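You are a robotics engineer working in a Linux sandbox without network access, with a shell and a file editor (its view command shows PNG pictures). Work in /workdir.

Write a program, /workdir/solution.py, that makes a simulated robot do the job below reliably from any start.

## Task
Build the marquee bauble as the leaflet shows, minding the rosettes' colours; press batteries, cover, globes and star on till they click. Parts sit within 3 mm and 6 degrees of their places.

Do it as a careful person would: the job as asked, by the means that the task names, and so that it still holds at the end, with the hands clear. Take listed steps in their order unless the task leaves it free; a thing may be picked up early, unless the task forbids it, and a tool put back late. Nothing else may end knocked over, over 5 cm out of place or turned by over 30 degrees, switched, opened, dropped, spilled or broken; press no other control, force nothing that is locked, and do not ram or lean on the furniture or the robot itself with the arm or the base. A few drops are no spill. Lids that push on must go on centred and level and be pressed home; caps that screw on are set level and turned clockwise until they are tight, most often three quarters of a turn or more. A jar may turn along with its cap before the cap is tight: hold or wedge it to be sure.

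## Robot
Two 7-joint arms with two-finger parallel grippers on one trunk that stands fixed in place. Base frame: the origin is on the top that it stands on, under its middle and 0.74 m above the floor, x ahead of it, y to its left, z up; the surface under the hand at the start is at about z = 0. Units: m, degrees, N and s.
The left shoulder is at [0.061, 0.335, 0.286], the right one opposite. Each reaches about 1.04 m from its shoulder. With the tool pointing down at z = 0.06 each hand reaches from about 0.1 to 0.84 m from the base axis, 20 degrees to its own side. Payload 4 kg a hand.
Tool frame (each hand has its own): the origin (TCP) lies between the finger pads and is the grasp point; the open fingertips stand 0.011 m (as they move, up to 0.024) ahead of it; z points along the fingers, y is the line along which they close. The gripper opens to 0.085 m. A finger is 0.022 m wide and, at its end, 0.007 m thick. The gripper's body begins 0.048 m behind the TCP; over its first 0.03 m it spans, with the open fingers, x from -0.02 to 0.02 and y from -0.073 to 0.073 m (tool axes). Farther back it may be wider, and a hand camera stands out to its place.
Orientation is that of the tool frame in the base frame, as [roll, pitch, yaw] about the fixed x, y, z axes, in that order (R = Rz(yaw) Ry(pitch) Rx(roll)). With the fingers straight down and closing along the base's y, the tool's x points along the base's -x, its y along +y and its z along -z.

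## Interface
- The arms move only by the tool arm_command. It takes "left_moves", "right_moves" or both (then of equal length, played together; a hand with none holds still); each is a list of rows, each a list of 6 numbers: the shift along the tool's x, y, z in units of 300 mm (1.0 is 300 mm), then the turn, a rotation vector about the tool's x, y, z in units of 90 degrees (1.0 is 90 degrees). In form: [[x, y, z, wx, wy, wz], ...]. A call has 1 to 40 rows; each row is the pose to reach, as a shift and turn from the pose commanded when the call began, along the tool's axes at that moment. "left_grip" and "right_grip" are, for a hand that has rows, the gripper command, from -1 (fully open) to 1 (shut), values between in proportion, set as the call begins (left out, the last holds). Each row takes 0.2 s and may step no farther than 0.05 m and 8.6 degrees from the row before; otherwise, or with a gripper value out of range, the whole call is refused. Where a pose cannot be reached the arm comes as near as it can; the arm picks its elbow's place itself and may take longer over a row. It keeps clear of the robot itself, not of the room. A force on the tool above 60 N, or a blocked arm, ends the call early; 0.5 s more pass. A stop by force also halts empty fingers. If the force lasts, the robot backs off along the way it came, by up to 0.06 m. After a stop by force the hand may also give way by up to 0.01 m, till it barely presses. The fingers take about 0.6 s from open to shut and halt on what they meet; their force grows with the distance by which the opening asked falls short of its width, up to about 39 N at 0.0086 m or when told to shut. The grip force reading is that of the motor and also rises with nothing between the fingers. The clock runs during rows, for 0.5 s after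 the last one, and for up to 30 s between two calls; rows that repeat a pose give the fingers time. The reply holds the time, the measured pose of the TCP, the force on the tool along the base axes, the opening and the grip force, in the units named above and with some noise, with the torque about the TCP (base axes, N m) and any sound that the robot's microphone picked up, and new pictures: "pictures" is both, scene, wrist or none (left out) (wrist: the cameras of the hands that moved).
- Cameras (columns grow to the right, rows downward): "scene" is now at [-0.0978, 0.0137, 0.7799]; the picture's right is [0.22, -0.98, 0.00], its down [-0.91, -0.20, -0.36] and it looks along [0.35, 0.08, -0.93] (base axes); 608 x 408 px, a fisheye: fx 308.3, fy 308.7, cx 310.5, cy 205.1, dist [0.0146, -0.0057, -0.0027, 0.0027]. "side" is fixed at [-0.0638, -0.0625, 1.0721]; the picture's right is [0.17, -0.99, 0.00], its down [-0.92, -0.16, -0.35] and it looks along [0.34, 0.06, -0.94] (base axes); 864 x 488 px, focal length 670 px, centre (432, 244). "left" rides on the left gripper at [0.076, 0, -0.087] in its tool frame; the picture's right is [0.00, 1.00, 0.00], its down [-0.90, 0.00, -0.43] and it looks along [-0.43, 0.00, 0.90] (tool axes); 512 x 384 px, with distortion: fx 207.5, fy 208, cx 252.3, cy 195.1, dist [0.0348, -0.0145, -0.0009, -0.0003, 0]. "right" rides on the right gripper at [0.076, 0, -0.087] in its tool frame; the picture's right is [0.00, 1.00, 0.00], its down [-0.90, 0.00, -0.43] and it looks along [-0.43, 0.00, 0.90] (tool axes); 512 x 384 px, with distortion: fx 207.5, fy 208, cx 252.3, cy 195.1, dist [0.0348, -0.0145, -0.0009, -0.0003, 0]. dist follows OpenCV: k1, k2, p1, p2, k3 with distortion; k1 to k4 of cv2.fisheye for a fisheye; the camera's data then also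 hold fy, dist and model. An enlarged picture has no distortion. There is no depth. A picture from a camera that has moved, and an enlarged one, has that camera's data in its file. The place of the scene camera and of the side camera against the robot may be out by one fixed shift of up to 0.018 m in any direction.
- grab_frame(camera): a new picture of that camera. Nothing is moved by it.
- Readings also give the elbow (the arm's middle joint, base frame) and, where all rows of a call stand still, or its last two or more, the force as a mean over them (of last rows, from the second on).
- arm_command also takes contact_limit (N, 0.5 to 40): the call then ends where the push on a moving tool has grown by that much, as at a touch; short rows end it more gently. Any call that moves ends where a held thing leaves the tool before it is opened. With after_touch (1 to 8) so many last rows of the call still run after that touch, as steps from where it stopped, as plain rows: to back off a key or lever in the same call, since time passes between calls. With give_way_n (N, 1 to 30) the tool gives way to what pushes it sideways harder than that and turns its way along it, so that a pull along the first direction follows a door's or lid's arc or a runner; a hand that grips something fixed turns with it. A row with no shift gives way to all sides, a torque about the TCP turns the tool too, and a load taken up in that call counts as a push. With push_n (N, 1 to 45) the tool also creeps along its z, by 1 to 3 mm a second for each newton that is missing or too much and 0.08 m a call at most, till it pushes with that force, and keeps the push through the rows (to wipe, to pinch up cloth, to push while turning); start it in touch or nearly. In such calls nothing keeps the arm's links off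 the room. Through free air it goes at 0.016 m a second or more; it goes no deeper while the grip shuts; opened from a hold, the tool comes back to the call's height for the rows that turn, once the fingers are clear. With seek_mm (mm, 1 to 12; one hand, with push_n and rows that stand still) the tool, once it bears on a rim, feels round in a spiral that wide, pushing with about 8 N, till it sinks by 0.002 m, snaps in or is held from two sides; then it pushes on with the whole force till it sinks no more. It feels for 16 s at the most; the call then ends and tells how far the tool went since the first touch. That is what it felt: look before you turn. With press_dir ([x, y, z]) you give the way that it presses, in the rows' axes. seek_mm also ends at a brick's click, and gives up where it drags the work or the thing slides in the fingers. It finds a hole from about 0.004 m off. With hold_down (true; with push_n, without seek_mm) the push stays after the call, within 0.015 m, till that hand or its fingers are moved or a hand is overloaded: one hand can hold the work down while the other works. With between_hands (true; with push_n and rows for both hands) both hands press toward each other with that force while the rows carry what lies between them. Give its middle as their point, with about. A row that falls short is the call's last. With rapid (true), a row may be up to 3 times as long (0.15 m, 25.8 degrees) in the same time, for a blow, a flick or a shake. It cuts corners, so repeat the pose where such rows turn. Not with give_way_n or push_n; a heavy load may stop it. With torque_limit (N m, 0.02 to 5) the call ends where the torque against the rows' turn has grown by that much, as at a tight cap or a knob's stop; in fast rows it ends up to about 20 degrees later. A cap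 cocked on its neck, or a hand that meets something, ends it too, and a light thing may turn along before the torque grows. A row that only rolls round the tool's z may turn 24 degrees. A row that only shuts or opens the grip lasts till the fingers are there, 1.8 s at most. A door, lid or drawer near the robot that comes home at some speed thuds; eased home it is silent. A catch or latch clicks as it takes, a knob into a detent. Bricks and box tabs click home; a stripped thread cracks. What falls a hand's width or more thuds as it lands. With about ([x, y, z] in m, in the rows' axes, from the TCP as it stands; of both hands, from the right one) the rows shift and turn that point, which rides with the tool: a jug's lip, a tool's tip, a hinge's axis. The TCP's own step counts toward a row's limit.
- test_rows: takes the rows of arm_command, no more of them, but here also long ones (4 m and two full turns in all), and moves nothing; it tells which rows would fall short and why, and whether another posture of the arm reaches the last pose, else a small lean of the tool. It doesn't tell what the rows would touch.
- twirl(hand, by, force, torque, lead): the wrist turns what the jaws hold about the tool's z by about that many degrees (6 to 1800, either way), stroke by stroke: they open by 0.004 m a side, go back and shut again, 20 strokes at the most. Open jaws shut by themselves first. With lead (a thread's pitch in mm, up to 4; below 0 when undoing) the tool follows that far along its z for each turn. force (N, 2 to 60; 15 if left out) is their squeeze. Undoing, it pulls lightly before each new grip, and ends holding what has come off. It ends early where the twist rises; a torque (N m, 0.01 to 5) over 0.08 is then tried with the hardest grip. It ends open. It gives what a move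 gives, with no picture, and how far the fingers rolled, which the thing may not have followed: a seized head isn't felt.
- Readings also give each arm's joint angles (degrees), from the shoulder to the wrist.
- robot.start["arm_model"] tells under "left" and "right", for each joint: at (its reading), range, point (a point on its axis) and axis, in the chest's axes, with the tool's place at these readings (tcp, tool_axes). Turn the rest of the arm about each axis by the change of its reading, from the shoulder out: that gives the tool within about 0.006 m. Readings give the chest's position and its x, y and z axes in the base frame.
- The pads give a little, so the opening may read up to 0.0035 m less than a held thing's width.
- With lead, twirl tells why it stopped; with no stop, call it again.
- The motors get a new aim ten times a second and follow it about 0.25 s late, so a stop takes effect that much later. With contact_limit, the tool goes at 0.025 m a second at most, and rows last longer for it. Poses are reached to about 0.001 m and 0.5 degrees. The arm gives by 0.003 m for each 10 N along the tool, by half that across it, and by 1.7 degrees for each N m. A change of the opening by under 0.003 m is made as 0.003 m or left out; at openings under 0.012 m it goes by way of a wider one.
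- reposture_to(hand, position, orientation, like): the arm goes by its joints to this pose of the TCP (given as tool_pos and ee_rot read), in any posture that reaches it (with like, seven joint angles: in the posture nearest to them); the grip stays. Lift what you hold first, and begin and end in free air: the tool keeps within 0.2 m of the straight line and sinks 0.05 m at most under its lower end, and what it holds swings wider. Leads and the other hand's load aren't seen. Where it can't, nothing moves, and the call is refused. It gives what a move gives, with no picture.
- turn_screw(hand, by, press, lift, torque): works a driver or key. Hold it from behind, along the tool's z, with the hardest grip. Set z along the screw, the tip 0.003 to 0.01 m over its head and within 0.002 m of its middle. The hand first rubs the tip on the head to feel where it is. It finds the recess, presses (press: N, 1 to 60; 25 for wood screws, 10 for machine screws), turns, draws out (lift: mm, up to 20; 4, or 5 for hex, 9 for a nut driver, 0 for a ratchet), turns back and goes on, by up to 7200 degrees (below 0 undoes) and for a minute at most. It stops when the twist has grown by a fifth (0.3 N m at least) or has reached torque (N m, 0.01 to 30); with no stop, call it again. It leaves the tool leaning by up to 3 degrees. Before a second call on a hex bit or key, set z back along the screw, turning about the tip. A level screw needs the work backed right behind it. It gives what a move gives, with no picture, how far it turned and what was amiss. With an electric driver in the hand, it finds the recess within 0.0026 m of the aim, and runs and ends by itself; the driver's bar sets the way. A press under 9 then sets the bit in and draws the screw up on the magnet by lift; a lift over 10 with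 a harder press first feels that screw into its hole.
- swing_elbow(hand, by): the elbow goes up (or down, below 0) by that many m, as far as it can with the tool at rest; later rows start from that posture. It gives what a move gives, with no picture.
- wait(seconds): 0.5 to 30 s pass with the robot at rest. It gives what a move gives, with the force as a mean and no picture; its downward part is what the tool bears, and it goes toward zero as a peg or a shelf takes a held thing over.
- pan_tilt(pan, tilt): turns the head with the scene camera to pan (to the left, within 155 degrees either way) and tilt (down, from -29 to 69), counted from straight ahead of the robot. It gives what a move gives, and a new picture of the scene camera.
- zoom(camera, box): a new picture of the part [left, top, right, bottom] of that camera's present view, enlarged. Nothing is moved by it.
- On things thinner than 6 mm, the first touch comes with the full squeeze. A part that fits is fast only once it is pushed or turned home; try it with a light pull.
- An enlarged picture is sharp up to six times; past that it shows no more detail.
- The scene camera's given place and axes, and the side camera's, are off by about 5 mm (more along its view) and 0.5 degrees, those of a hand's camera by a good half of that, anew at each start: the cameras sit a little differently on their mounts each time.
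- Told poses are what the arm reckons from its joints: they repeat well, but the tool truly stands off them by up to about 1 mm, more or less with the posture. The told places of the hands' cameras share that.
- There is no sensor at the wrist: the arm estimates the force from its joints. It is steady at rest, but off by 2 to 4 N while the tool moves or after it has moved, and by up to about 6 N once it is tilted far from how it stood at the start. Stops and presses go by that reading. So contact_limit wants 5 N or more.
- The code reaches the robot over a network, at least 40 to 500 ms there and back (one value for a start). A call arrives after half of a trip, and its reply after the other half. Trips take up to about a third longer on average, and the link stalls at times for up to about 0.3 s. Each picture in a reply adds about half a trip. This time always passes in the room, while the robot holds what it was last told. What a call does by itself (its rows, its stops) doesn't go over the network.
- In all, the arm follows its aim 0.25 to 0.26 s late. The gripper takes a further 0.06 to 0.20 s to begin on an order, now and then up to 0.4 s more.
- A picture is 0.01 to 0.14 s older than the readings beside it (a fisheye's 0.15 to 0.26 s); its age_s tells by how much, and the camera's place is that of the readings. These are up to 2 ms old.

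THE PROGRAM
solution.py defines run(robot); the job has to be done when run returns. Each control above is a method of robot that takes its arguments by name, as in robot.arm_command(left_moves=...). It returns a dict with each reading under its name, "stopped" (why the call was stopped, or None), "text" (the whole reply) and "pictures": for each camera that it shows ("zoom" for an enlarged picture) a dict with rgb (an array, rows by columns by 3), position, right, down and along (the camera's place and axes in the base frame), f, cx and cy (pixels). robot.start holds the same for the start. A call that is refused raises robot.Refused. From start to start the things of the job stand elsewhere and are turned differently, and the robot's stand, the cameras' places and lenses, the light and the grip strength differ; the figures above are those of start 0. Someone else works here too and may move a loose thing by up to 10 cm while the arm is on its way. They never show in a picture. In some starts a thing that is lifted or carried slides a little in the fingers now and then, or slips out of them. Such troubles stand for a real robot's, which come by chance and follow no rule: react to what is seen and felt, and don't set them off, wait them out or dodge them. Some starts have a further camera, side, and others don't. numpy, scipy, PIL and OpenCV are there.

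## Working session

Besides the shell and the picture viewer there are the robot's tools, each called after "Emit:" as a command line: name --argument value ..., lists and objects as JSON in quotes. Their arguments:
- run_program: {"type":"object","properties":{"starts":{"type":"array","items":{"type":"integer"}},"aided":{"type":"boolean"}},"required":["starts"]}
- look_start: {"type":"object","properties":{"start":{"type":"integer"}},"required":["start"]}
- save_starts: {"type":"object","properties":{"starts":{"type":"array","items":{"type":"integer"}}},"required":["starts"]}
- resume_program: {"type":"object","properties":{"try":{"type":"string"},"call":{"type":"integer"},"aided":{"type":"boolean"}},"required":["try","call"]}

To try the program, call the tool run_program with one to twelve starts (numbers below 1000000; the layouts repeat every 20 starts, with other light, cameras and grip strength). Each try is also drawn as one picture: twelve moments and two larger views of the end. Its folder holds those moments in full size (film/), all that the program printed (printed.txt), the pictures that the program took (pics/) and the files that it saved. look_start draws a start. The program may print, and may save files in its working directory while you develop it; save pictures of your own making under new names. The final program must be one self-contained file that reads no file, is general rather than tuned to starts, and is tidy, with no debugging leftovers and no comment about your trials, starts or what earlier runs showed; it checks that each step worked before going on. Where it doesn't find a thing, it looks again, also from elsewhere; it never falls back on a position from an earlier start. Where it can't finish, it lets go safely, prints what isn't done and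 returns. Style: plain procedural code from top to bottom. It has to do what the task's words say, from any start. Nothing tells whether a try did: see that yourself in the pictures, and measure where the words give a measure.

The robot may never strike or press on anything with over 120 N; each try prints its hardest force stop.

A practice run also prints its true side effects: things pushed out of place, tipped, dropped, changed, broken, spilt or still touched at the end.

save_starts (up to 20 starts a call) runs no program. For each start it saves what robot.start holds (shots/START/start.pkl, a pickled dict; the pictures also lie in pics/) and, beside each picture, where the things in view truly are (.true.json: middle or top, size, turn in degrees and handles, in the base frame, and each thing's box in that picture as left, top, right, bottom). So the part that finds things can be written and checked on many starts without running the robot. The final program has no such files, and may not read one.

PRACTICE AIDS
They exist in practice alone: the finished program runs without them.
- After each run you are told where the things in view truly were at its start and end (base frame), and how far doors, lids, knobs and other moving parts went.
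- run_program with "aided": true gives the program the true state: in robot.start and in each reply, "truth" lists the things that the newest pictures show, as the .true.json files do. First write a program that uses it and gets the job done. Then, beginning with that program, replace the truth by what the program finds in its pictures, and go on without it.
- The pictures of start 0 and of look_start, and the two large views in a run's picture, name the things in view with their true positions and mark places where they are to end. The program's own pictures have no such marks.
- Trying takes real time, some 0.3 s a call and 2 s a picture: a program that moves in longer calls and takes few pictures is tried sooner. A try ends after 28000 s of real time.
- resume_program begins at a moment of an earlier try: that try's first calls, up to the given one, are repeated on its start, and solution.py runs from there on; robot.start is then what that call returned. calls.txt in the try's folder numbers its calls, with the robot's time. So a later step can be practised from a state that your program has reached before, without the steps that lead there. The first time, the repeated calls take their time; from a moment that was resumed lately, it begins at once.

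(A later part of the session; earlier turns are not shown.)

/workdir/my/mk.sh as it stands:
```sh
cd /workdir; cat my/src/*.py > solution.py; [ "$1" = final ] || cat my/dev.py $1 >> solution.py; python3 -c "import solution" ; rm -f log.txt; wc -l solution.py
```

```bash
cd /workdir && cat my/src/g_search.py my/src/h_plan.py my/src/i_look.py
```

```text
# ---------------------------------------------------------------- finding things in a picture

def size_of(name):
    return max(np.linalg.norm(corners, axis=1).max() for _, corners in SHAPES[name])


def resting(name, point, yaw):
    return frame(point, turn(UP * yaw) @ turn([0, RESTS[name][1], 0]))


def facing(vectors, tint):
    """Edge directions as complex numbers; for the tint "white", both ways of an edge are the same."""
    return vectors * np.exp(1j * np.angle(vectors)) if tint == "white" else vectors


def hunches(picture, name, middle, reach):
    """Rough poses within reach of the middle where the picture's edges resemble the thing's outline."""
    camera_pose, shape, cell = eye(picture), SHAPES[name], min(size_of(name) / 15, 5 * MM)
    distance = np.linalg.norm(middle - camera_pose[:3, 3])
    half, rim = int(min(reach, distance / 8) / cell) + 1, int(1.8 * size_of(name) / cell)
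    steps = np.arange(-half - rim, half + rim + 1) * cell
    grid = np.stack(np.meshgrid(steps, steps, [0.0], indexing="ij"), axis=-1)[:, :, 0]
    blur = 0.7 * cell * picture["f"] / distance
    images = {tint: cv2.GaussianBlur(tinted(picture, TINTS[tint][0]), (0, 0), blur) for tint, _ in shape}
    count, found = int(reach / (2 * half * cell) + 0.45), []
    for offset in np.ndindex(2 * count + 1, 2 * count + 1):
        centre = middle + np.append(np.array(offset) - count, 0) * 2 * half * cell
        pixels = project(picture, camera_pose, centre + grid)
        shown = np.all((pixels > 1) & (pixels < np.array(picture["rgb"].shape[1::-1]) - 2), axis=-1)
        if not shown[rim:-rim, rim:-rim].any():
            continue
        spectra = {}
        for tint, image in images.items():
            rise_x, rise_y = np.gradient(sample(image, pixels))
            slope = -(rise_x + 1j * rise_y) * shown
            spectra[tint] = np.fft.fft2(facing(slope, tint) / (np.abs(slope) + 0.012))
        yaws, scores = np.arange(0, max(RESTS[name][2], 1), 12), []
        for yaw in yaws:
            pose = resting(name, centre, yaw)
            points, normals, tints, _ = outline(picture, shape, pose, clipped=False)
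            marks = project(picture, camera_pose, apply(pose, points))
            here, on = (on_plane(picture, camera_pose, marks + part * normals[:, ::-1] * [1, -1], centre[2]) - centre
                        for part in (0, 1))
            outward = unit(on - here) @ [-1j, 1, 0]
            cells = np.round(here[:, :2] / cell).astype(int)
            total = 0
            for tint, spectrum in spectra.items():
                pattern = np.zeros(spectrum.shape, complex)
                np.add.at(pattern, tuple(cells[tints == tint].T), facing(outward[tints == tint], tint))
                total = total + spectrum * np.conj(np.fft.fft2(pattern))
            scores.append(np.fft.ifft2(total).real / len(points))
        best = np.max(scores, axis=0)
        peaks = (best == maximum_filter(best, 9)) & (best > 0.22)
        for row, column in np.argwhere(peaks[rim:-rim, rim:-rim]) + rim:
            yaw = yaws[np.argmax(np.array(scores)[:, row, column])]
            found.append((best[row, column], resting(name, centre + grid[row, column], yaw)))
    return sorted(found, key=lambda entry: -entry[0])


def looks_like(picture, name, pose):
    """Whether what lies inside the outline has the thing's colour, and for a globe its smooth brightness."""
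    ring = np.array([level(angle) for angle in range(0, 360, 10)])
    if name == "globe":
        inside = pose[:3, 3] + 8 * MM * ring @ eye(picture)[:3, :3].T
    else:
        inside = apply(pose, ring * INSIDE[name] * MM)
    pixels = project(picture, eye(picture), inside)
    rgb = np.column_stack([sample(picture["rgb"][..., number], pixels) + 12.0 for number in range(3)])
    total = rgb.sum(axis=1)
    gap = np.percentile(np.abs(rgb / total[:, None] - COLOURS[name]).max(axis=1), 70)
    if name != "globe":
        return gap < 0.11
    rough = np.median(np.abs(np.log(total / (np.roll(total, 2) + np.roll(total, -2)) * 2)))
    bright = np.median(total) / np.percentile(picture["rgb"][::8, ::8].sum(axis=2) + 36, 80)
    return gap < 0.05 and rough < 0.025 and bright > 0.68


def out_of_question(picture, name, pose):
    """Whether a sighting lies on the leaflet, or is a thing that has been built in already."""
    if "mat" not in site:
        return False
    x, y, _ = apply(np.linalg.inv(site["mat"]), pose[:3, 3]) / MM
    camera = eye(picture)[:3, 3]
    built = [(site["tray"] @ seat)[:3, 3] for other, seat in placed if other == name]
    apart = [np.linalg.norm(np.cross(point - camera, unit(pose[:3, 3] - camera))) for point in built]
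    return (x > LEAFLET_AHEAD and abs(y) < LEAFLET_HALF + 0.25 * (x - LEAFLET_AHEAD)) or min(apart + [1]) < 0.012


def sightings(picture, name, middle, reach, most):
    """The likeliest poses of such things in the picture, each with a score and the agreement of its outline."""
    found = []
    for score, pose in hunches(picture, name, middle, reach):
        if len(found) == most:
            break
        if looks_like(picture, name, pose) and not out_of_question(picture, name, pose):
            spans = (8, 5, 3, 1.5, 1) if size_of(name) > 0.04 else (4, 2.5, 1.5, 1)
            pose, quality = fit([picture], SHAPES[name], pose, SLACK[name], spans=spans)
            found.append((score * quality, quality, pose))
    return sorted(found, key=lambda entry: -entry[0])


# ---------------------------------------------------------------- planning

def obstacles():
    """What stands around, as upright prisms: outline, top, middle and radius."""
    things = [(name, site["tray"] @ seat) for name, seat in placed]
    things += [(name, pose) for name in loose for score, pose in loose[name] if score > SURE_SCORE]
    pieces = [apply(site["mat"], MAT)] + [apply(site["tray"], corners) for corners in tray_solids()]
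    pieces += [apply(pose, corners) for name, pose in things for _, corners in SHAPES[name]]
    middles = [corners[:, :2].mean(axis=0) for corners in pieces]
    return [(hull_of(corners[:, :2]), corners[:, 2].max(), middle, np.linalg.norm(corners[:, :2] - middle, axis=1).max())
            for corners, middle in zip(pieces, middles)]


@functools.cache
def hand_points(width):
    grids = []
    for corners in hand_blocks(width):
        ranges = zip(corners.min(axis=0), corners.max(axis=0))
        grids.append(np.meshgrid(*[np.linspace(low, high, int(min((high - low) / 0.007, 7)) + 2) for low, high in ranges]))
    return np.concatenate([np.stack(grid, axis=-1).reshape(-1, 3) for grid in grids])


def clearance(pose, width, around):
    """The hand's least gap to anything, in millimetres, up to ROOMY. Heights are known well, so they count fourfold."""
    points = apply(pose, hand_points(width))
    x, y, z = apply(np.linalg.inv(site["mat"]), points).T / MM
    leaflet = np.max([0.87 * (LEAFLET_AHEAD + LEAFLET_SLOPE * z - x), np.abs(y) - LEAFLET_HALF, z - LEAFLET_TOP], axis=0)
    gap = min(ROOMY, 4 * z.min(), leaflet.min() - 5, WALL_AHEAD - x.max() - 5)
    points = points[z < 70]
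    for (_, corners, _, normals), top, middle, radius in around:
        near = points[(points[:, 2] < top + ROOMY * MM / 4) & (np.hypot(*(points[:, :2] - middle).T) < radius + ROOMY * MM)]
        if len(near):
            aside = (near[:, :2] @ normals.T - (corners * normals).sum(axis=1)).max(axis=1)
            gap = min(gap, np.maximum(aside, 4 * (near[:, 2] - top)).min() / MM)
    return gap


def effort(hand, pose):
    """The cost of taking this hand to the pose: a wrist near its stop, much turning, a long way, the far side."""
    turning = abs(twist(hand, pose) - latest[hand + "_joint angles"][6]) + np.linalg.norm(
        lean_of(-pose[:3, 2]) - lean_of(-aim[hand][:3, 2]))
    way = np.linalg.norm((pose - aim[hand])[:3, 3])
    return (max(0.0, abs(twist(hand, pose)) - 135) / 2 + turning / 60 + min(turning, 20) / 10 + 10 * way
            + 80 * max(0.0, -SIDE[hand] * pose[1, 3] - 0.1))


def choose(robot, options, least=3.0):
    """The best of the options (cost, hand, pose, width, ...) that is within reach and clear of things, or None."""
    around, rated = obstacles(), []
    options = [(option[0] + effort(*option[1:3]), option) for option in options if within_reach(*option[1:3])]
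    for cost, option in sorted(options, key=lambda entry: entry[0]):
        if len(rated) >= 8 and cost > rated[7][0]:
            break
        gap = clearance(option[2], option[3], around)
        if gap > least:
            rated = sorted(rated + [(cost + ROOMY - gap, option)], key=lambda entry: entry[0])
    for _, option in rated[:8]:
        hand, pose = option[1:3]
        make_room(robot, hand)
        if can_follow(robot, hand, route(hand, raised(pose)) + [pose]):
            return option
    return rated[0][1] if rated else None


def raised(pose):
    return shifted(pose, UP * max(0.0, CARRY_HEIGHT - pose[2, 3]))


def tilt_of(pose):
    return np.linalg.norm(lean_of(pose[:3, 2]))


def lies_flat(name, pose):
    return name == "globe" and tilt_of(pose) > 25


def rolled_upright(pose, up):
    """The pose rolled about its x axis till its z axis is as near to up as it gets."""
    side = unit(np.cross(up, pose[:3, 0]))
    return frame(pose[:3, 3], np.column_stack([pose[:3, 0], side, np.cross(pose[:3, 0], side)]))


def ways_to_hold(name, pose):
    """Costs, the tool's axes and the points at which the thing can be taken."""
    point, _, _, _, sides, most = GRIPS[name]
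    if lies_flat(name, pose):
        for side, spin, roll in itertools.product((0, 180, 25, -25, 155, 205), (0, -6, 6, -12, 12), range(-45, 36, 4)):
            rest = tilt_of(pose) + roll
            cost = abs(rest - 52) / 3 if side == 0 and rest <= STANDING_LEAN else 40 + abs(roll) / 3 + abs(wrap(side, 180))
            axes = tool_axes(heading(pose[:3, 2]) + side) @ turn([0, roll, 0])
            yield cost + abs(spin) / 2, turn(pose[:3, 2] * spin) @ axes, pose[:3, 3]
        return
    spins = (0, -5, 5, -10, 10) if name == "battery" else (0,)
    copies = range(0, 360, 72) if name == "star" else (0,)
    pose = rolled_upright(pose, UP) if name == "battery" else pose
    for copy, side, spin, roll in itertools.product(copies, sides, spins, range(-most, most + 1, 5)):
        base = pose @ frame(np.zeros(3), turn(UP * copy))
        axes = base[:3, :3] @ turn([spin, 0, 0]) @ tool_axes(side) @ turn([0, roll, 0])
        yield abs(roll) + abs(spin) / 2, axes, apply(base, np.array(point) * MM)


def plan_grasp(robot, name, pose):
    """The hand, the tool's pose and the opening with which to take the thing, or None."""
    _, width, _, depths, _, _ = GRIPS[name]
    options = []
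    for (cost, axes, point), depth in itertools.product(ways_to_hold(name, pose), depths):
        tool = frame(point - (fingertip(width * MM) - depth * MM) * axes[:, 2], axes)
        options += [(cost + 2 * (depths[0] - depth) + (14 - room) / 2, hand, tool, (width + room) * MM)
                    for hand in HANDS for room in (14, 7)]
    best = choose(robot, options)
    return best and best[1:]


# ---------------------------------------------------------------- looking around

def note(name, score, pose):
    """Remembers where a thing lies, in place of what was known about that spot."""
    apart = 1.3 * size_of(name)
    others = [entry for entry in loose.get(name, []) if np.linalg.norm((entry[1] - pose)[:2, 3]) > apart]
    loose[name] = sorted(others + [(score, pose)], key=lambda entry: -entry[0])


def note_all(name, found):
    for score, quality, pose in sorted(found, key=lambda entry: entry[0]):
        if quality > 0.35:
            note(name, score, pose)


def lying_at(name, point):
    """The point at the height that such a thing has when it lies there."""
    in_tray = "tray" in site and np.linalg.norm(point[:2] - site["tray"][:2, 3]) < 0.095 and name != "tray"
    return np.append(point[:2], (RESTS[name][0] + 14 * in_tray) * MM)


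def scene_pictures(robot):
    """Three overlapping views of the table with the arms out of the way, each with its middle."""
    for hand in HANDS:
        park(robot, hand)
    middles = [np.array([0.35, y, 0.0]) for y in (0.36, 0.0, -0.36)]
    corners = [(x, y, 0.01) for x in (-0.29, 0.29) for y in (-0.22, 0.22)]
    return [(zoom_on(robot, "scene", middle + corners, 0.02), middle) for middle in middles]


def free_spots(views):
    """Places on the mat where there is nothing but mat."""
    cell = 2.0
    xs, ys = np.arange(-107, 185, cell), np.arange(-260, 260, cell)
    points = apply(site["mat"], np.stack(np.meshgrid(xs, ys, [6.0], indexing="ij"), axis=-1)[:, :, 0] * MM)
    picture = views[1][0]
    pixels = project(picture, eye(picture), points).astype(np.float32)
    rgb = cv2.medianBlur(cv2.remap(picture["rgb"], pixels[..., 0], pixels[..., 1], cv2.INTER_LINEAR), 3) + 12.0
    ratio = np.log(rgb / np.median(rgb, axis=(0, 1)))
    bare = (np.ptp(ratio, axis=2) < 0.2) & (np.abs(ratio.mean(axis=2) + 0.1) < 0.4)
    room = cv2.distanceTransform(np.pad(bare, 1).astype(np.uint8), cv2.DIST_L2, 5)[1:-1, 1:-1] * cell
    return list(points[(room == maximum_filter(room, 13)) & (room > 24)])


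def survey(robot, names, views=None):
    """Notes anew where the scene camera sees these things."""
    views = views or scene_pictures(robot)
    site["spots"] = free_spots(views)
    for name in names:
        loose[name] = []
        most = 10 if name == "globe" else 3
        note_all(name, [entry for picture, middle in views
                        for entry in sightings(picture, name, middle + UP * RESTS[name][0] * MM, 0.3, most)])


def sweep(robot, name):
    """Looks the table over with the hands' cameras, till one shows such a thing."""
    for y, x in itertools.product((0.1, -0.1, -0.3, 0.3, -0.5, 0.5), (0.42, 0.2)):
        middle = np.array([x, y, RESTS[name][0] * MM])
        options = [(np.hypot(*lean) / 3, hand, looking_at(middle, 0.28, yaw, lean), FULL_OPENING)
                   for hand in HANDS for yaw in range(0, 360, 45) for lean in ((0, 0), (20, 0))]
        best = choose(robot, options)
        if best and travel(robot, best[1], best[2], FULL_OPENING):
            found = sightings(zoom_on(robot, best[1], middle, 0.16), name, middle, 0.14, 4)
            note_all(name, [entry for entry in found if entry[1] > 0.6])
            if loose.get(name):
                return


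def refit(pictures, name, pose):
    """The best fit of the thing near the pose, from other tilts too if it fits badly."""
    best = fit(pictures, SHAPES[name], pose, SLACK[name])
    if best[1] > 0.93 or (best[1] > 0.78 and name != "globe"):
        return best
    if name == "globe":
        turns = [turn(UP * yaw) @ turn([0, tilt, 0]) for yaw in range(0, 360, 45) for tilt in (60, 100)] + [np.eye(3)]
    else:
        turns = [leaning(15 * level(angle)) @ pose[:3, :3] for angle in range(0, 360, 60)]
    for axes in turns:
        other = fit(pictures, SHAPES[name], frame(best[0][:3, 3], axes), SLACK[name], spans=(5, 3, 1.5, 0.8))
        best = other if other[1] > best[1] + 0.02 else best
    return best


def inspect(robot, hand, name, guess, reach):
    """A close look for the thing within reach of the guess: its pose and the picture, or None.
    Others of its kind that show up are noted."""
    picture = zoom_on(robot, hand, guess[:3, 3], size_of(name) + reach)
    found = sightings(picture, name, lying_at(name, guess[:3, 3]), reach, 3)
    fits = [refit([picture], name, pose) for _, quality, pose in found if quality > 0.35]
    good = sorted([pose for pose, quality in fits if quality > GOOD_FIT],
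                  key=lambda pose: np.linalg.norm((pose - guess)[:2, 3]))
    for pose in good[::-1]:
        note(name, 1.0, pose)
    if not good:
        return None
    loose[name] = [entry for entry in loose[name] if entry[1] is not good[0]]
    return good[0], picture


def calibrate(robot, hand):
    """Finds the tray exactly, and with it how this hand's camera sits, from three views of the posts."""
    make_room(robot, hand)
    middle, pictures = apply(site["tray"], [0, 0, 0.025]), []
    for yaw, lean in ((180, 0), (100, 20), (20, 0)):
        if travel(robot, hand, looking_at(middle, 0.21, -SIDE[hand] * yaw, lean * level(SIDE[hand] * 80)[:2])):
            ring = apply(site["tray"], [np.append(post, 25) * MM for post in POSTS])
            pictures.append(zoom_on(robot, hand, ring, 0.03))
            if len(pictures) == 1 and not spot_tray(pictures[0], 0.12):
                return False
            middle = apply(site["tray"], [0, 0, 0.025])
    if len(pictures) < 2:
        return False
    lens[hand] = np.zeros(6)
    site["tray"], quality = fit(pictures, SHAPES["posts"], site["tray"], (9, 9, 0.3, 0.05, 0.05, 3, 3, 3, 4, 0.4, 0.4, 0.4),
                                spans=(7, 5, 3, 1.5, 0.8, 0.8))
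    return quality > 0.55


def spot_tray(picture, reach):
    """Finds the tray in a wide picture; False if it is not there."""
    middle = np.append(site["tray"][:2, 3], 0.0) if "tray" in site else np.array([0.35, 0.0, 0.0])
    found = sightings(picture, "tray", middle, reach, 3)
    if found and found[0][1] > 0.3:
        site["tray"] = found[0][2]
    return bool(found) and found[0][1] > 0.3


def get_bearings(robot):
    """Finds the tray, calibrates the cameras on it, and notes where the parts lie."""
    for hand in HANDS:
        park(robot, hand)
    turn_head(robot, 0, 62)
    views = scene_pictures(robot)
    if not any(spot_tray(picture, 0.3) for picture, _ in (views[1], views[0], views[2])):
        return False
    seen = site["mat"] = site["tray"]
    if not all(calibrate(robot, hand) or calibrate(robot, hand) for hand in HANDS[::-1]):
        return False
    lens["scene"] = np.append((site["tray"] - seen)[:2, 3] / MM, np.zeros(4))
    site["mat"] = site["tray"]
    survey(robot, GRIPS, views)
    return True
```

```bash
cd /workdir && cat my/src/j_work.py my/dev.py my/lib.py my/t_x.py
```

```text
# ---------------------------------------------------------------- taking things

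def first_view(hand, ready, width):
    """A pose beside the one from which the hand closes in, for a look from another side."""
    around = obstacles()
    for shift in ((-0.05, 0, -0.03), (0, 0.05, -0.03), (0, -0.05, -0.03), (0.04, 0, -0.04)):
        pose = raised(ready @ frame(shift))
        if within_reach(hand, pose) and clearance(pose, width, around) > 5:
            return pose
    return raised(ready)


def close_in(robot, name, pose, expected):
    """Brings a hand in line with the thing, looking as it goes. Gives the grasp and the thing's pose, or None."""
    earlier, looked = [], False
    for _ in range(6):
        plan = plan_grasp(robot, name, pose)
        if plan is None:
            return None
        hand, grasp, width = plan
        ready = grasp @ frame([0, 0, -STAND_OFF])
        distance, angle = off_by(hand, ready)
        if looked and distance < 0.015 and angle < 12:
            return hand, grasp, width, pose
        looked = bool(earlier) or expected
        if distance > 0.09 or angle > 30:
            rise(robot, hand)
            if not travel(robot, hand, raised(ready) if looked else first_view(hand, ready, width), width):
                return None
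        if looked and not move(robot, hand, ready, width):
            return None
        if looked:
            picture = zoom_on(robot, hand, pose[:3, 3], size_of(name) + 0.012)
            seen, _ = refit(earlier + [picture], name, pose)
            if agreement(picture, SHAPES[name], seen) > GOOD_FIT:
                earlier, pose = [picture], seen
                continue
        found = inspect(robot, hand, name, pose, 0.04) or inspect(robot, hand, name, pose, 0.13)
        if found is None:
            return None
        pose, earlier, looked = found[0], [found[1]], False
    return None


def rise(robot, hand):
    if aim[hand][2, 3] < CARRY_HEIGHT - 0.03:
        move(robot, hand, raised(aim[hand]), step=0.04)


def holding():
    _, width, squeeze, _, _, _ = GRIPS[held["name"]]
    return width - min(squeeze - 0.8, 4.5) < opening(held["hand"]) / MM < width + 3


def pick_up(robot, name, guess, expected):
    """Takes the thing that lies near the guess and lifts it; False if that did not work."""
    for _ in range(3):
        plan = close_in(robot, name, guess, expected)
        if plan is None:
            return False
        hand, grasp, width, guess = plan
        along = grasp[:3, 2]
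        move(robot, hand, shifted(grasp, -0.03 * along), width)
        home_in(robot, hand, shifted(grasp, -0.018 * along))
        feel(robot, hand, 0.018 * along)
        tool = measured(hand)
        if (grasp - tool)[:3, 3] @ along < 2.5 * MM:
            set_grip(robot, hand, (GRIPS[name][1] - GRIPS[name][2]) * MM)
            centred = shifted(np.linalg.inv(tool) @ guess, [0, (np.linalg.inv(tool) @ grasp)[1, 3] * -1, 0])
            held.update(name=name, hand=hand, pose=centred, origin=tool)
            if holding():
                move(robot, hand, shifted(aim[hand], UP * 0.02), step=0.01)
                rise(robot, hand)
            if holding():
                return True
            held.clear()
            set_grip(robot, hand, width)
        back_off(robot, hand, (grasp - measured(hand))[:3, 3] - STAND_OFF * along)
        expected = True
    return False


def fetch(robot, name):
    """Picks up a thing of this kind, wherever it lies; False if none can be found and taken."""
    for search in (None, survey, sweep, survey):
        for hand in HANDS:
            rise(robot, hand)
        if search:
            search(robot, [name] if search is survey else name)
        for _ in range(6):
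            if loose.get(name):
                score, guess = loose[name].pop(0)
                if pick_up(robot, name, guess, score > 1):
                    return True
    return False


# ---------------------------------------------------------------- putting things down

def let_go(robot, room=6.0):
    """Opens the fingers a little and gives the pose of what they held."""
    hand = held["hand"]
    pose = measured(hand) @ held["pose"]
    set_grip(robot, hand, (GRIPS[held["name"]][1] + room) * MM)
    held.clear()
    return pose


def put_down(robot, tool):
    """Sets the thing in hand down with the tool at this pose, and notes it as the next one to take."""
    name, hand = held["name"], held["hand"]
    rise(robot, hand)
    if travel(robot, hand, raised(tool)) and holding() and move(robot, hand, shifted(tool, UP * 0.012)):
        feel(robot, hand, -UP * 0.0125)
    if not holding():
        return lose(robot)
    note(name, 2.0, let_go(robot, 16.0))
    move(robot, hand, aim[hand] @ frame([0, 0, -0.03]), step=0.015)
    rise(robot, hand)


def lose(robot):
    """Notes that the thing has slipped out, somewhere under the hand."""
    name, hand = held["name"], held["hand"]
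    pose = let_go(robot, 14.0)
    note(name, 0.99, resting(name, lying_at(name, pose[:3, 3]), heading(pose[:3, 0])))
    rise(robot, hand)


def stand_up(robot):
    """Stands the globe in hand on its neck on a free spot; where the grip doesn't allow it, lays it there anew."""
    hand, inside, options = held["hand"], held["pose"], []
    standing = np.linalg.norm(lean_of(-inside[:3, 2])) < STANDING_LEAN + 3 and inside[0, 2] > 0
    for spot, yaw in itertools.product(site["spots"], range(0, 360, 15)):
        outward = spot - site["tray"][:3, 3]
        if standing:
            tool = frame(spot + UP * 0.0195, turn(UP * yaw)) @ np.linalg.inv(inside)
            options.append((30 * np.linalg.norm(outward), hand, tool, 0.043))
        else:
            tool = frame(spot + UP * 0.0135 - tool_axes(yaw) @ inside[:3, 3], tool_axes(yaw))
            options.append((abs(wrap(heading((tool @ inside)[:3, 2]) - heading(outward))) / 10, hand, tool, 0.043))
    best = choose(robot, options)
    put_down(robot, best[2] if best else held["origin"])


# ---------------------------------------------------------------- building things in

def marks_of(name, seat):
    """What shows where the seat is, as a shape in the tray's frame."""
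    if name in ("battery", "cover"):
        return SHAPES["tray"]
    if name == "star":
        return [("wood", cylinder(8.75, 21, 38))]
    return [("gold", disc(2.2, 34, seat[:2, 3] / MM))]


def sight_seat(robot, name, seat):
    """The tray's pose as a close look at the seat shows it, or None."""
    hand = held["hand"]
    for attempt in range(2):
        margin = 0.05 if name in ("battery", "cover") else 0.025
        picture = zoom_on(robot, hand, apply(site["tray"], [*seat[:2, 3], 0.03]), margin)
        picture["blinds"] += [apply(measured(hand) @ held["pose"], corners) for _, corners in SHAPES[name]]
        slack = (4, 4, 0.1, 0.02, 0.02, 2 if margin > 0.03 else 0.02)
        tray, quality = fit([picture], marks_of(name, seat), site["tray"], slack, spans=(3.5, 2.5, 1.5, 0.8))
        if quality > 0.55:
            return tray
    return None


def sight_held(robot):
    """Measures how the thing sits in the fingers; False if it doesn't show."""
    name, hand = held["name"], held["hand"]
    tool = measured(hand)
    pose = tool @ held["pose"]
    picture = zoom_on(robot, hand, pose[:3, 3], size_of(name) + 0.012)
    best = fit([picture], SHAPES[name], pose, (3, 1, 1.2, 1.5, 6, 4), tool[:3, :3])
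    for down, tip in itertools.product((0, 5, 10), (0, -15, 15, -35, 35)):
        if best[1] < 0.72:
            start = nudged(pose, np.array([0, 0, down, 0, tip, 0]), tool[:3, :3])
            other = fit([picture], SHAPES[name], start, (6, 1, 5, 3, 15, 8), tool[:3, :3], spans=(6, 4, 2.5, 1.5, 0.8))
            best = other if other[1] > best[1] + 0.03 else best
    if best[1] > 0.5:
        held["pose"] = np.linalg.inv(tool) @ best[0]
    return best[1] > 0.5


def tool_for(name, goal):
    """The tool's pose that has the thing in hand at the goal."""
    inside = rolled_upright(held["pose"], -UP) if name == "battery" else held["pose"]
    return goal @ np.linalg.inv(inside)


def press(robot, hand, top):
    """Presses on a point with shut fingers, harder and harder; True once it has clicked."""
    before, axes = len(clicks), tool_axes(yaw_and_lean(aim[hand])[0])
    over = frame(top + UP * (fingertip(0) + 0.005), axes)
    move(robot, hand, shifted(over, UP * 0.008))
    set_grip(robot, hand, 0.0)
    home_in(robot, hand, over)
    feel(robot, hand, -UP * 0.016, 6.0)
    for force in (12, 20, 28, 36, 45):
        if len(clicks) == before:
            play(robot, hand, [aim[hand]] * 6, push_n=force)
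    back_off(robot, hand, UP * 0.04)
    return len(clicks) > before


def set_in(robot, name, seat):
    """Puts the thing in hand into its seat; True if it is seen or heard to be home."""
    hand, (_, lead, top) = held["hand"], SEATS[name]
    period = 360 if name == "battery" else 15 if name == "globe" else RESTS[name][2] or 15
    seats = [seat @ frame(np.zeros(3), turn(UP * yaw)) for yaw in range(0, 360, period)]
    best = choose(robot, [(0, hand, tool_for(name, site["tray"] @ one), (GRIPS[name][1] + 6) * MM, one) for one in seats],
                  least=-100)
    if best is None:
        put_down(robot, held["origin"])
        return False
    seat, tray, before = best[4], site["tray"], len(clicks)
    for attempt in range(3):
        tool = tool_for(name, tray @ seat)
        aside = -level(yaw_and_lean(tool)[0]) * (0.065 if name == "cover" else 0.045)
        if not travel(robot, hand, raised(tool if name == "insert" else shifted(tool, aside))) or not holding():
            break
        if name != "insert":
            tray = sight_seat(robot, name, seat)
            if tray is None:
                break
        tool = tool_for(name, tray @ seat)
        move(robot, hand, raised(tool))
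        move(robot, hand, shifted(tool, UP * (lead + 8) * MM), step=0.02)
        if not holding() or not sight_held(robot):
            break
        tool = tool_for(name, tray @ seat)
        home_in(robot, hand, shifted(tool, UP * (lead + 3) * MM))
        feel(robot, hand, -UP * (lead + 3 + (8 if top is not None else 1)) * MM, 7.0)
        short = (measured(hand) - tool)[2, 3] / MM
        if short < 0.5 * lead + 1 and holding():
            pose = let_go(robot, 5.0)
            back_off(robot, hand, -0.022 * aim[hand][:3, 2])
            if top is not None:
                done = len(clicks) > before or press(robot, hand, pose[:3, 3] + UP * top * MM)
            else:
                done = True
            rise(robot, hand)
            if done:
                placed.append((name, seat))
            else:
                note(name, 2.0, pose)
            return done
        back_off(robot, hand, UP * 0.03)
    if holding():
        put_down(robot, held["origin"])
    else:
        lose(robot)
    return False


def build_in(robot, name, seat):
    """Fetches a thing of this kind and puts it into the seat; False if that can't be done."""
    for _ in range(12 if name == "globe" else 5):
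        if not fetch(robot, name):
            return False
        if lies_flat(name, held["origin"] @ held["pose"]):
            stand_up(robot)
        elif set_in(robot, name, seat):
            return True
    return False


def leaflet_steps():
    """The parts in the leaflet's order, each with its seat in the tray's frame."""
    rosettes = ("gold rosette", "green rosette", "red rosette") * 2
    steps = [("battery", (BOX_AHEAD + slot, 0), -90) for slot in (12.7, -12.7)]
    steps += [("cover", (BOX_AHEAD, 0), 0), ("insert", (0, 0), 0)]
    steps += [(name, post, 0) for name, post in zip(rosettes, POSTS)]
    steps += [("globe", post, 0) for post in POSTS] + [("star", (0, 0), 0)]
    return [(name, frame(np.append(place, SEATS[name][0]) * MM, turn(UP * yaw))) for name, place, yaw in steps]


def run(robot):
    latest.update(robot.start)
    plains.update(robot.start["pictures"])
    for hand in HANDS:
        aim[hand] = measured(hand)
    steps = leaflet_steps()
    if get_bearings(robot):
        while steps and build_in(robot, *steps[0]):
            steps.pop(0)
    for hand in HANDS:
        rise(robot, hand)
        park(robot, hand)
    print("Not done: " + ", ".join(name for name, _ in steps) if steps else "The bauble is built.")


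# ======== development logging (not part of the final program)
import pickle as _pk, time as _tm, traceback as _tb
_log=open('log.txt','w'); _P=[]; _F=[]; _depth=[0]; _n=[0]
np.set_printoptions(precision=1,suppress=True,linewidth=200)
def L(*a): print(f"[{_n[0]} t{latest.get('time_s',0):.0f}]"+' '*_depth[0],*a,file=_log,flush=True)
def _ps(p):
    y,l=(heading(p[:3,0]),lean_of(p[:3,2])) if p[2,2]>-0.25 else yaw_and_lean(p)
    return f"{p[:3,3]/MM}y{y:.1f}l{l}"
def _s(x):
    if isinstance(x,np.ndarray): return _ps(x) if x.shape==(4,4) else str(x/MM)
    if isinstance(x,dict): return f"pic{x.get('id')}"
    if isinstance(x,(tuple,list)): return '('+','.join(_s(v) for v in x[:5])+')'
    if isinstance(x,float): return f'{x:.3g}'
    return str(x)
def _wrap(name,show=True,enter=False,after=None):
    f=globals()[name]
    def g(*a,**k):
        args=' '.join(_s(v) for v in a if not isinstance(v,_Robot)) if show else ''
        if enter: L(name,args); _depth[0]+=1
        t=_tm.process_time(); r=f(*a,**k); t=_tm.process_time()-t
        if enter: _depth[0]-=1
        if not (enter and r is None and name not in('close_in',)): L(name,'' if enter else args,'->',_s(r),after(*a) if after else '',f'cpu{t:.0f}' if t>2 and not enter else '')
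        return r
    globals()[name]=g
class _Robot:
    def __init__(s,r): s.r=r; s.start=r.start; s.Refused=r.Refused
    def __getattr__(s,k):
        def g(**a):
            _n[0]+=1; r=getattr(s.r,k)(**a)
            h='left' if 'left_moves' in a else 'right'
            if k=='test_rows' and 'fall short' in r['text']: L('  ~test_rows:',r['text'][:150].replace('\n',' '))
            if k=='reposture_to': L('  ~reposture')
            heard=re.search(r'heard:.*',r.get('text',''))
            if k=='arm_command' and (heard or 'push_n' in a or (r['stopped'] and 'contact_limit' not in a)):
                L('  ~',{x:a[x] for x in a if x in('push_n','seek_mm')},np.array(r[h+'_tool_pos'])/MM,'F',np.array(r[h+'_ft_force']),heard and heard.group(0)[:40],(r['stopped'] or '')[:70])
            if 'truth' in r and k=='zoom': s.truth=r['truth']
            return r
        return g
_z=zoom_on
def zoom_on(robot,*a):
    p=_z(robot,*a); p['id']=_n[0]; q={k:v for k,v in p.items() if k!='rgb'}; q['jpg']=cv2.imencode('.webp',p['rgb'],[cv2.IMWRITE_WEBP_QUALITY,97])[1]; q['lens']=dict(lens); q['truth']=getattr(robot,'truth',None); _P.append(q); return p
_f=fit
def fit(pics,shape,start,slack,*a,**k):
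    r=_f(pics,shape,start,slack,*a,**k)
    if pics[-1]['camera'] in HANDS: _F.append(([p['id'] for p in pics],next((n for n in SHAPES if SHAPES[n] is shape),None) or shape,start,slack,r[0],r[1]))
    return r
def _st(robot,hand,*a): return f"at {_ps(measured(hand))} F{np.array(latest[hand+'_ft_force'])} o{opening(hand)/MM:.1f} q7 {latest[hand+'_joint angles'][6]:.0f}"
for _k in ('build_in','pick_up','stand_up','put_down','lose','set_in','press','survey','sweep'): _wrap(_k,show=_k not in('survey',),enter=True)
_wrap('calibrate',after=lambda r,h:f"{_ps(site['tray'])} {lens.get(h)}")
_wrap('plan_grasp',show=False); _wrap('inspect',show=False); _wrap('refit',show=False,after=lambda p,*a:_s(p)); _wrap('sight_seat',show=False,after=lambda *a:f'q{_F[-1][-1]:.2f} pic{_F[-1][0]}')
_wrap('sight_held',after=lambda r:f"q{_F[-1][-1]:.2f} pic{_F[-1][0]} in {held['pose'][:3,3]/MM} now {_ps(measured(held['hand'])@held['pose'])}")
_wrap('feel',show=False,after=_st); _wrap('home_in',show=False,after=lambda r,h,g:f"err {(measured(h)-g)[:3,3]/MM} {off_by(h,g)[1]:.1f}")
_wrap('set_grip',show=False,after=lambda r,h,w:f"ask {w/MM:.1f} o{opening(h)/MM:.1f} f{latest[h+'_grasp_force']}")
_tr=travel
def travel(robot,hand,goal,*a):
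    r=_tr(robot,hand,goal,*a)
    if not r: L('TRAVEL FAILED',hand,_ps(goal),_st(robot,hand))
    return r
_run=run
def run(robot):
    try: _run(_Robot(robot))
    except Exception: L(_tb.format_exc()); print(_tb.format_exc()[-600:])
    print(f"t={latest['time_s']:.0f} calls={_n[0]} pics={len(_P)} cpu={_tm.process_time():.0f}")
    _pk.dump(dict(pics=_P,fits=_F,site=site,placed=placed),open('dev.pkl','wb'))
import glob, pickle, sys
for _f in sorted(glob.glob('/workdir/my/src/*.py')): exec(compile(open(_f).read(),_f,'exec'))
np.set_printoptions(precision=2,suppress=True,linewidth=170)
S=[0,2,4,5,7,10,12,15,16,17]
def data(s):
    D=pickle.load(open(f'/workdir/runs/009_start{s}/data.pkl','rb'))
    for p in D.values():
        if isinstance(p,dict) and 'camera' in p:
            if p['camera'] in HANDS: p['blinds']=[apply(p['tool'],c) for c in finger_blocks(p['opening'])]
            else: p['blinds']=[]; p['tool']=np.eye(4)
    return D
def draw(p,shape,pose,im=None,k=1,span=2.5):
    if im is None: im=cv2.resize(p['rgb'],None,fx=k,fy=k,interpolation=cv2.INTER_CUBIC)
    e=edges(p,shape,pose,span); px=project(p,eye(p),apply(pose,e['points']))
    for q,o,w in zip(px,e['offsets'],e['weights']):
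        ok=abs(o)<max(.5*e['scale'],1) and w>.5
        cv2.circle(im,tuple(np.int32(((q+.5)*k-.5)*16)),14,(0,255,255) if ok else (255,0,255),-1,16,4)
    return im
def sheet(ims,n,out='/workdir/my/t1.png',sc=1):
    ims=[cv2.resize(i,None,fx=sc,fy=sc,interpolation=cv2.INTER_AREA) if sc!=1 else i for i in ims]
    h=max(i.shape[0] for i in ims); w=max(i.shape[1] for i in ims)
    ims=[np.pad(i,((0,h-i.shape[0]),(0,w-i.shape[1]),(0,0))) for i in ims]
    while len(ims)%n: ims.append(ims[0]*0)
    cv2.imwrite(out,np.vstack([np.hstack(ims[i:i+n]) for i in range(0,len(ims),n)])[...,::-1])
def label(im,t): cv2.putText(im,t,(3,14),0,0.5,(255,60,0),1,16); return im
def shape_fit(items,make,p0,free=(9,9,9,.01,.01,9),rounds=3,zfix=False):
    """items: (pictures,pose). Alternating joint fit of shape parameters via per-item Schur elimination."""
    p=np.array(p0,float); poses=[i[1] for i in items]
    for r in range(rounds):
        H=np.eye(len(p))*1e-3; g=np.zeros(len(p))
        for n,(pics,start) in enumerate(items):
            sh=make(p); poses[n],q=fit(pics,sh,start,free,spans=(3,1.5,.8))
            J=[];R=[]
            for pic in pics:
                e=edges(pic,sh,poses[n],.8); cam=eye(pic); px=project(pic,cam,apply(poses[n],e['points'])); w=np.sqrt(e['weights']/(1+(e['offsets']/e['scale']/.25)**2)/max(40,len(px)))*25
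                cols=[]
                for k in range(6):
                    d=np.zeros(6); d[k]=.01; cols.append(((project(pic,cam,apply(nudged(poses[n],d),e['points']))-px)*e['normals']).sum(1)/.01)
                def sd(sh):
                    hs=[hull_of(project(pic,cam,apply(poses[n],c))) for _,c in sh]
                    return np.array([(px@h[3].T-(h[1]*h[3]).sum(1)).max(1) for h in hs])
                s0=sd(sh); own=np.abs(s0).argmin(0); ar=np.arange(len(px))
                for k in range(len(p)):
                    d=p.copy(); d[k]+=.05; cols.append(-(sd(make(d))[own,ar]-s0[own,ar])/.05)
                J.append(np.array(cols).T/e['scale']*w[:,None]); R.append(e['offsets']/e['scale']*w)
            J=np.vstack(J);R=np.concatenate(R); A=J.T@J; b=J.T@R
            A[:6,:6]+=np.diag(1/np.array(free,float)**2)
            d=np.r_[(poses[n]-start)[:3,3]/MM,turn_vector(poses[n][:3,:3]@start[:3,:3].T)]; b[:6]-=d/np.array(free,float)**2
            K=A[6:,:6]@np.linalg.inv(A[:6,:6]); H+=A[6:,6:]-K@A[:6,6:]; g+=b[6:]-K@b[:6]
        p+=np.linalg.solve(H,g); print(' params',p,'+-',np.sqrt(np.diag(np.linalg.inv(H))))
    return p,poses
from lib import *
import time
cal=pickle.load(open('cal.pkl','rb')); ims=[]
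class R:
    def test_rows(s,**k): return {'text':''}
make_room=lambda *a:None
import lib; lib.make_room=make_room
for s in (0,2,5,15):
    D=data(s); site.clear(); lens.clear(); tray=cal[s,'right'][1]
    views=[(D[f'tile{i}'],np.array([.35,y,0])) for i,y in enumerate((.36,0,-.36))]
    spot_tray(views[1][0],.3); lens['scene']=np.r_[(tray-site['tray'])[:2,3]/MM,0,0,0,0]; site['mat']=site['tray']=tray
    t=time.time(); survey(None,GRIPS,views); print(s,'survey',time.time()-t,len(site['spots']))
    im=views[1][0]['rgb'].copy()
    for c in site['spots']: cv2.circle(im,tuple(project(views[1][0],eye(views[1][0]),c).astype(int)),5,(0,255,0),-1)
    ims.append(im[:450])
    for h in HANDS: aim[h]=frame([0.33, SIDE[h] * 0.50, 0.30], tool_axes(-SIDE[h] * 90)); latest[h+'_joint angles']=[0]*6+[twist(h,aim[h])]
    for name in ('battery','cover','insert','globe','star'):
        for k in range({'globe':6,'battery':2}.get(name,1)):
            e=loose[name].pop(k); t=time.time(); pl=plan_grasp(R(),name,e[1]); 
            print('  ',name,round(e[0],2),e[1][:3,3]/MM,'tilt %d'%tilt_of(e[1]),pl and (pl[0],'%d'%yaw_and_lean(pl[1])[0],yaw_and_lean(pl[1])[1].round(),pl[2],'gap %d'%clearance(pl[1],pl[2],obstacles()),'beta %d'%np.degrees(np.arccos(-pl[1][:3,2]@e[1][:3,2]))),round(time.time()-t,1)); loose[name].insert(k,e)
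sheet(ims,2)
```

```bash
cd /workdir/my && sed -i "s/np.arccos(-pl\[1\]\[:3,2\]@e\[1\]\[:3,2\])/np.arccos(np.clip(-pl[1][:3,2]@e[1][:3,2],-1,1))/" t_x.py && time python3 t_x.py; ls ../start0/pics ../shots | head -40
```

```text
0 survey 17.811773777008057 49
   battery 0.75 [272.44 231.42  11.85] tilt 8 ('left', '-94', array([5., 3.]), 0.028300000000000002, 'gap 4', 'beta 6') 0.1
   battery 0.74 [271.24 320.81  14.66] tilt 9 ('left', '-94', array([6., 9.]), 0.028300000000000002, 'gap 11', 'beta 5') 0.1
   cover 0.79 [456.27 130.22  35.04] tilt 0 ('left', '179', array([-1., -0.]), 0.028100000000000003, 'gap 15', 'beta 0') 0.0
   insert 0.45 [438.84 362.48  10.5 ] tilt 4 ('left', '-109', array([-0.,  4.]), 0.0316, 'gap 15', 'beta 0') 0.1
   globe 0.93 [ 365.19 -142.03   17.81] tilt 75 ('right', '152', array([ -1., -11.]), 0.041, 'gap 3', 'beta 74') 5.7
   globe 0.88 [ 315.54 -192.68   17.87] tilt 74 ('right', '103', array([-5., 20.]), 0.041, 'gap 14', 'beta 53') 0.3
   globe 0.88 [ 305.05 -342.36   16.15] tilt 73 ('right', '37', array([17., 13.]), 0.041, 'gap 15', 'beta 52') 0.3
   globe 0.79 [ 255.91 -144.59   15.76] tilt 72 ('right', '5', array([17.,  2.]), 0.041, 'gap 15', 'beta 55') 0.4
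   globe 0.59 [ 314.82 -410.28   14.7 ] tilt 103 ('right', '-20', array([ 1., -0.]), 0.041, 'gap 15', 'beta 102') 0.2
   globe 0.45 [ 430.72 -431.7    20.42] tilt 78 ('right', '-23', array([ 23., -10.]), 0.041, 'gap 15', 'beta 53') 0.2
   star 0.68 [130.65 205.45  22.5 ] tilt 2 ('right', '-147', array([-2., -1.]), 0.056, 'gap 15', 'beta 0') 0.1
2 survey 17.882315635681152 12
   battery 0.74 [269.95 220.51  11.29] tilt 10 ('left', '-94', array([-0., -4.]), 0.028300000000000002, 'gap 8', 'beta 15') 0.2
   battery 0.74 [268.59 129.6   16.26] tilt 15 ('left', '-96', array([ 2., 15.]), 0.028300000000000002, 'gap 15', 'beta 3') 0.0
   cover 0.78 [453.01  33.75  36.87] tilt 0 ('left', '-179', array([-0., -0.]), 0.028100000000000003, 'gap 15', 'beta 0') 0.0
   insert 0.69 [402.79 210.67  14.8 ] tilt 4 ('left', '-134', array([-0.,  5.]), 0.0316, 'gap 15', 'beta 0') 0.1
   globe 0.91 [ 273.61 -397.75   19.32] tilt 76 ('right', '2', array([5., 0.]), 0.041, 'gap 15', 'beta 81') 0.2
   globe 0.87 [ 255.3  -273.3    20.48] tilt 68 ('right', '9', array([25.,  4.]), 0.041, 'gap 6', 'beta 43') 0.4
   globe 0.83 [ 252.59 -470.37   21.47] tilt 83 ('right', '-39', array([ 22., -18.]), 0.041, 'gap 15', 'beta 54') 0.2
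   globe 0.81 [ 239.58 -328.69   20.87] tilt 78 ('right', '68', array([11., -3.]), 0.041, 'gap 15', 'beta 79') 0.2
   globe 0.52 [ 303.52 -512.59   34.74] tilt 69 ('right', '2', array([17.,  1.]), 0.041, 'gap 15', 'beta 52') 0.2
   globe 0.43 [ 419.05 -510.44   12.77] tilt 69 ('right', '-169', array([-12.,  -8.]), 0.041, 'gap 14', 'beta 56') 0.5
   star 0.62 [143.58 128.79  23.63] tilt 2 ('right', '-155', array([-0.,  2.]), 0.056, 'gap 15', 'beta 0') 0.1
5 survey 16.684996604919434 17
   battery 0.74 [275.29 130.02  10.95] tilt 12 ('left', '-95', array([1., 7.]), 0.028300000000000002, 'gap 5', 'beta 5') 0.2
   battery 0.72 [273.33 218.68  16.27] tilt 12 ('left', '-96', array([ 6., 11.]), 0.028300000000000002, 'gap 15', 'beta 5') 0.0
   cover 0.8 [392.65  27.21  19.5 ] tilt 0 ('right', '170', array([ 0., -1.]), 0.028100000000000003, 'gap 15', 'beta 0') 0.0
   insert 0.4 [445.67 267.43   7.19] tilt 4 ('left', '-135', array([-0.,  4.]), 0.0316, 'gap 15', 'beta 0') 0.1
   globe 0.88 [ 307.62 -351.53   18.25] tilt 82 ('left', '179', array([-25.,   0.]), 0.041, 'gap 14', 'beta 57') 0.2
   globe 0.83 [ 317.13 -252.92   12.57] tilt 68 ('right', '71', array([3., 9.]), 0.041, 'gap 9', 'beta 59') 1.0
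   globe 0.79 [ 251.37 -251.46   16.3 ] tilt 42 ('right', '-52', array([ 10., -14.]), 0.041, 'gap 11', 'beta 25') 0.3
   globe 0.79 [ 220.64 -383.73   13.31] tilt 60 ('right', '52', array([13., 26.]), 0.041, 'gap 7', 'beta 31') 0.5
   globe 0.37 [ 531.56 -483.22   43.26] tilt 80 ('right', '-121', array([-15., -25.]), 0.041, 'gap 15', 'beta 51') 0.2
   globe 0.3 [ 558.   -501.68   15.55] tilt 73 None 4.1
   star 0.49 [199.77 -34.24  11.15] tilt 0 ('left', '172', array([-0.,  0.]), 0.056, 'gap 15', 'beta 0') 0.1
15 survey 20.524029970169067 15
   battery 0.7 [269.46 328.78  19.15] tilt 7 ('left', '-93', array([5., 6.]), 0.028300000000000002, 'gap 15', 'beta 8') 0.0
   battery 0.7 [271.53 421.14  13.99] tilt 4 ('left', '-90', array([0., 7.]), 0.028300000000000002, 'gap 15', 'beta 6') 0.0
   cover 0.79 [395.15 263.91  32.48] tilt 0 ('left', '-67', array([0., 1.]), 0.028100000000000003, 'gap 15', 'beta 0') 0.0
   insert 0.55 [413.42 443.76  17.63] tilt 4 ('left', '-99', array([-0.,  5.]), 0.0316, 'gap 15', 'beta 0') 0.1
   globe 0.93 [ 276.95 -214.16   20.41] tilt 79 ('right', '131', array([-19.,  22.]), 0.041, 'gap 15', 'beta 50') 0.3
   globe 0.92 [ 352.29 -274.86   20.64] tilt 78 ('right', '96', array([-2., 21.]), 0.034, 'gap 3', 'beta 57') 0.5
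   globe 0.89 [349.81 -81.26  16.18] tilt 74 ('right', '141', array([-1.,  1.]), 0.041, 'gap 6', 'beta 74') 3.4
   globe 0.88 [ 271.79 -290.06   22.46] tilt 74 ('left', '-148', array([-18., -11.]), 0.041, 'gap 15', 'beta 53') 0.2
   globe 0.78 [214.29  22.65  18.55] tilt 72 ('left', '-119', array([-10., -18.]), 0.041, 'gap 15', 'beta 51') 0.3
   globe 0.3 [552.71 295.77  22.11] tilt 80 None 4.8
   star 0.58 [164.27 363.23  26.83] tilt 9 ('right', '-147', array([-4., -8.]), 0.056, 'gap 15', 'beta 0') 0.1
../shots:
0
1
10
11
12
13
14
15
16
17
18
19
2
3
4
5
6
7
8
9

../start0/pics:
000_left.json
000_left.png
000_right.json
000_right.png
000_scene.json
000_scene.png
000_side.json
000_side.png
real	1m44.693s
user	1m42.083s
sys	0m0.323s
```

View /workdir/start0/pics/000_side.png

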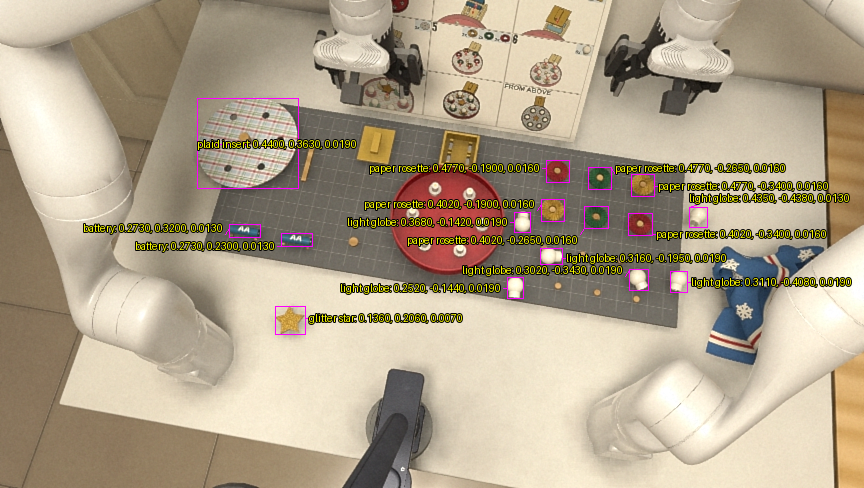

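View /workdir/my/t1.png

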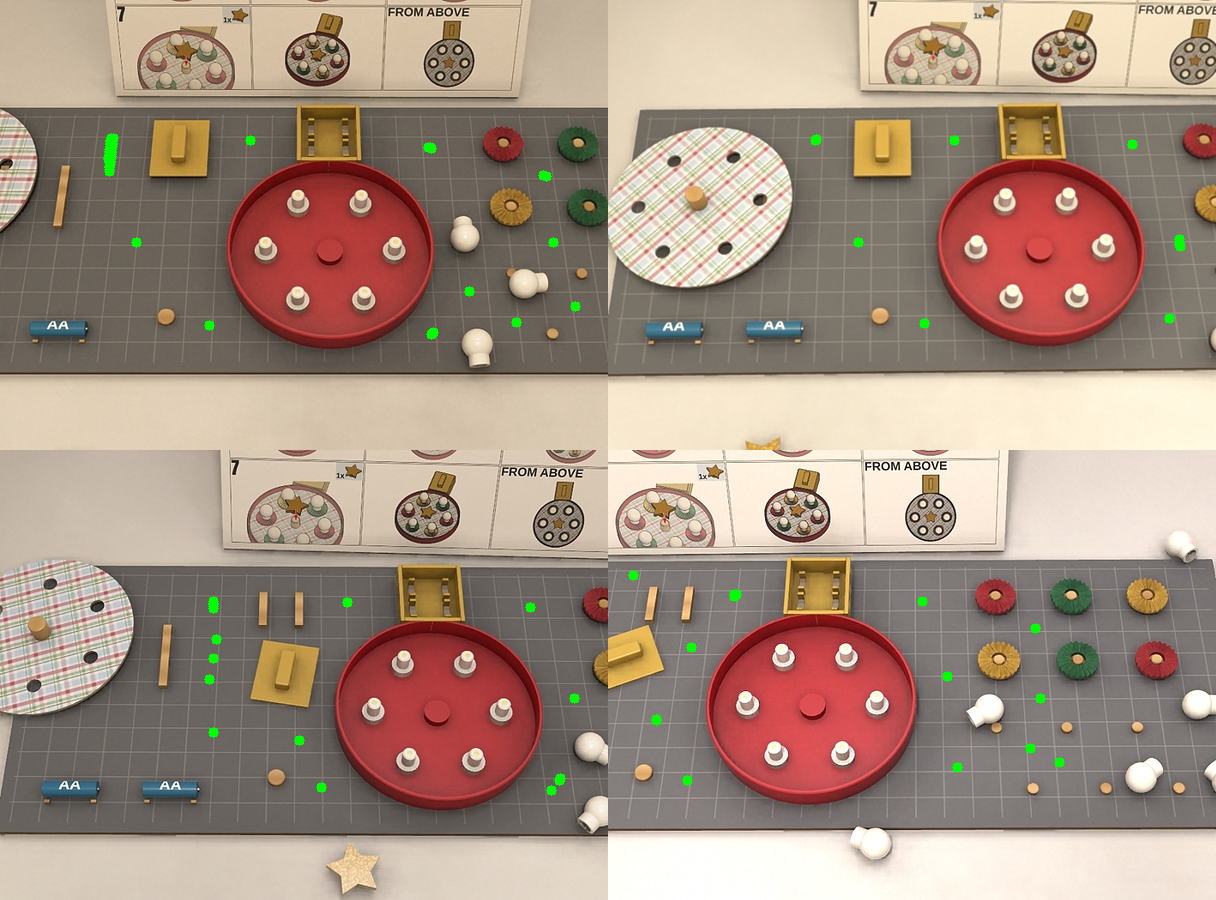

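```bash
cd /workdir && sh my/mk.sh
```

```text
1317 solution.py
```

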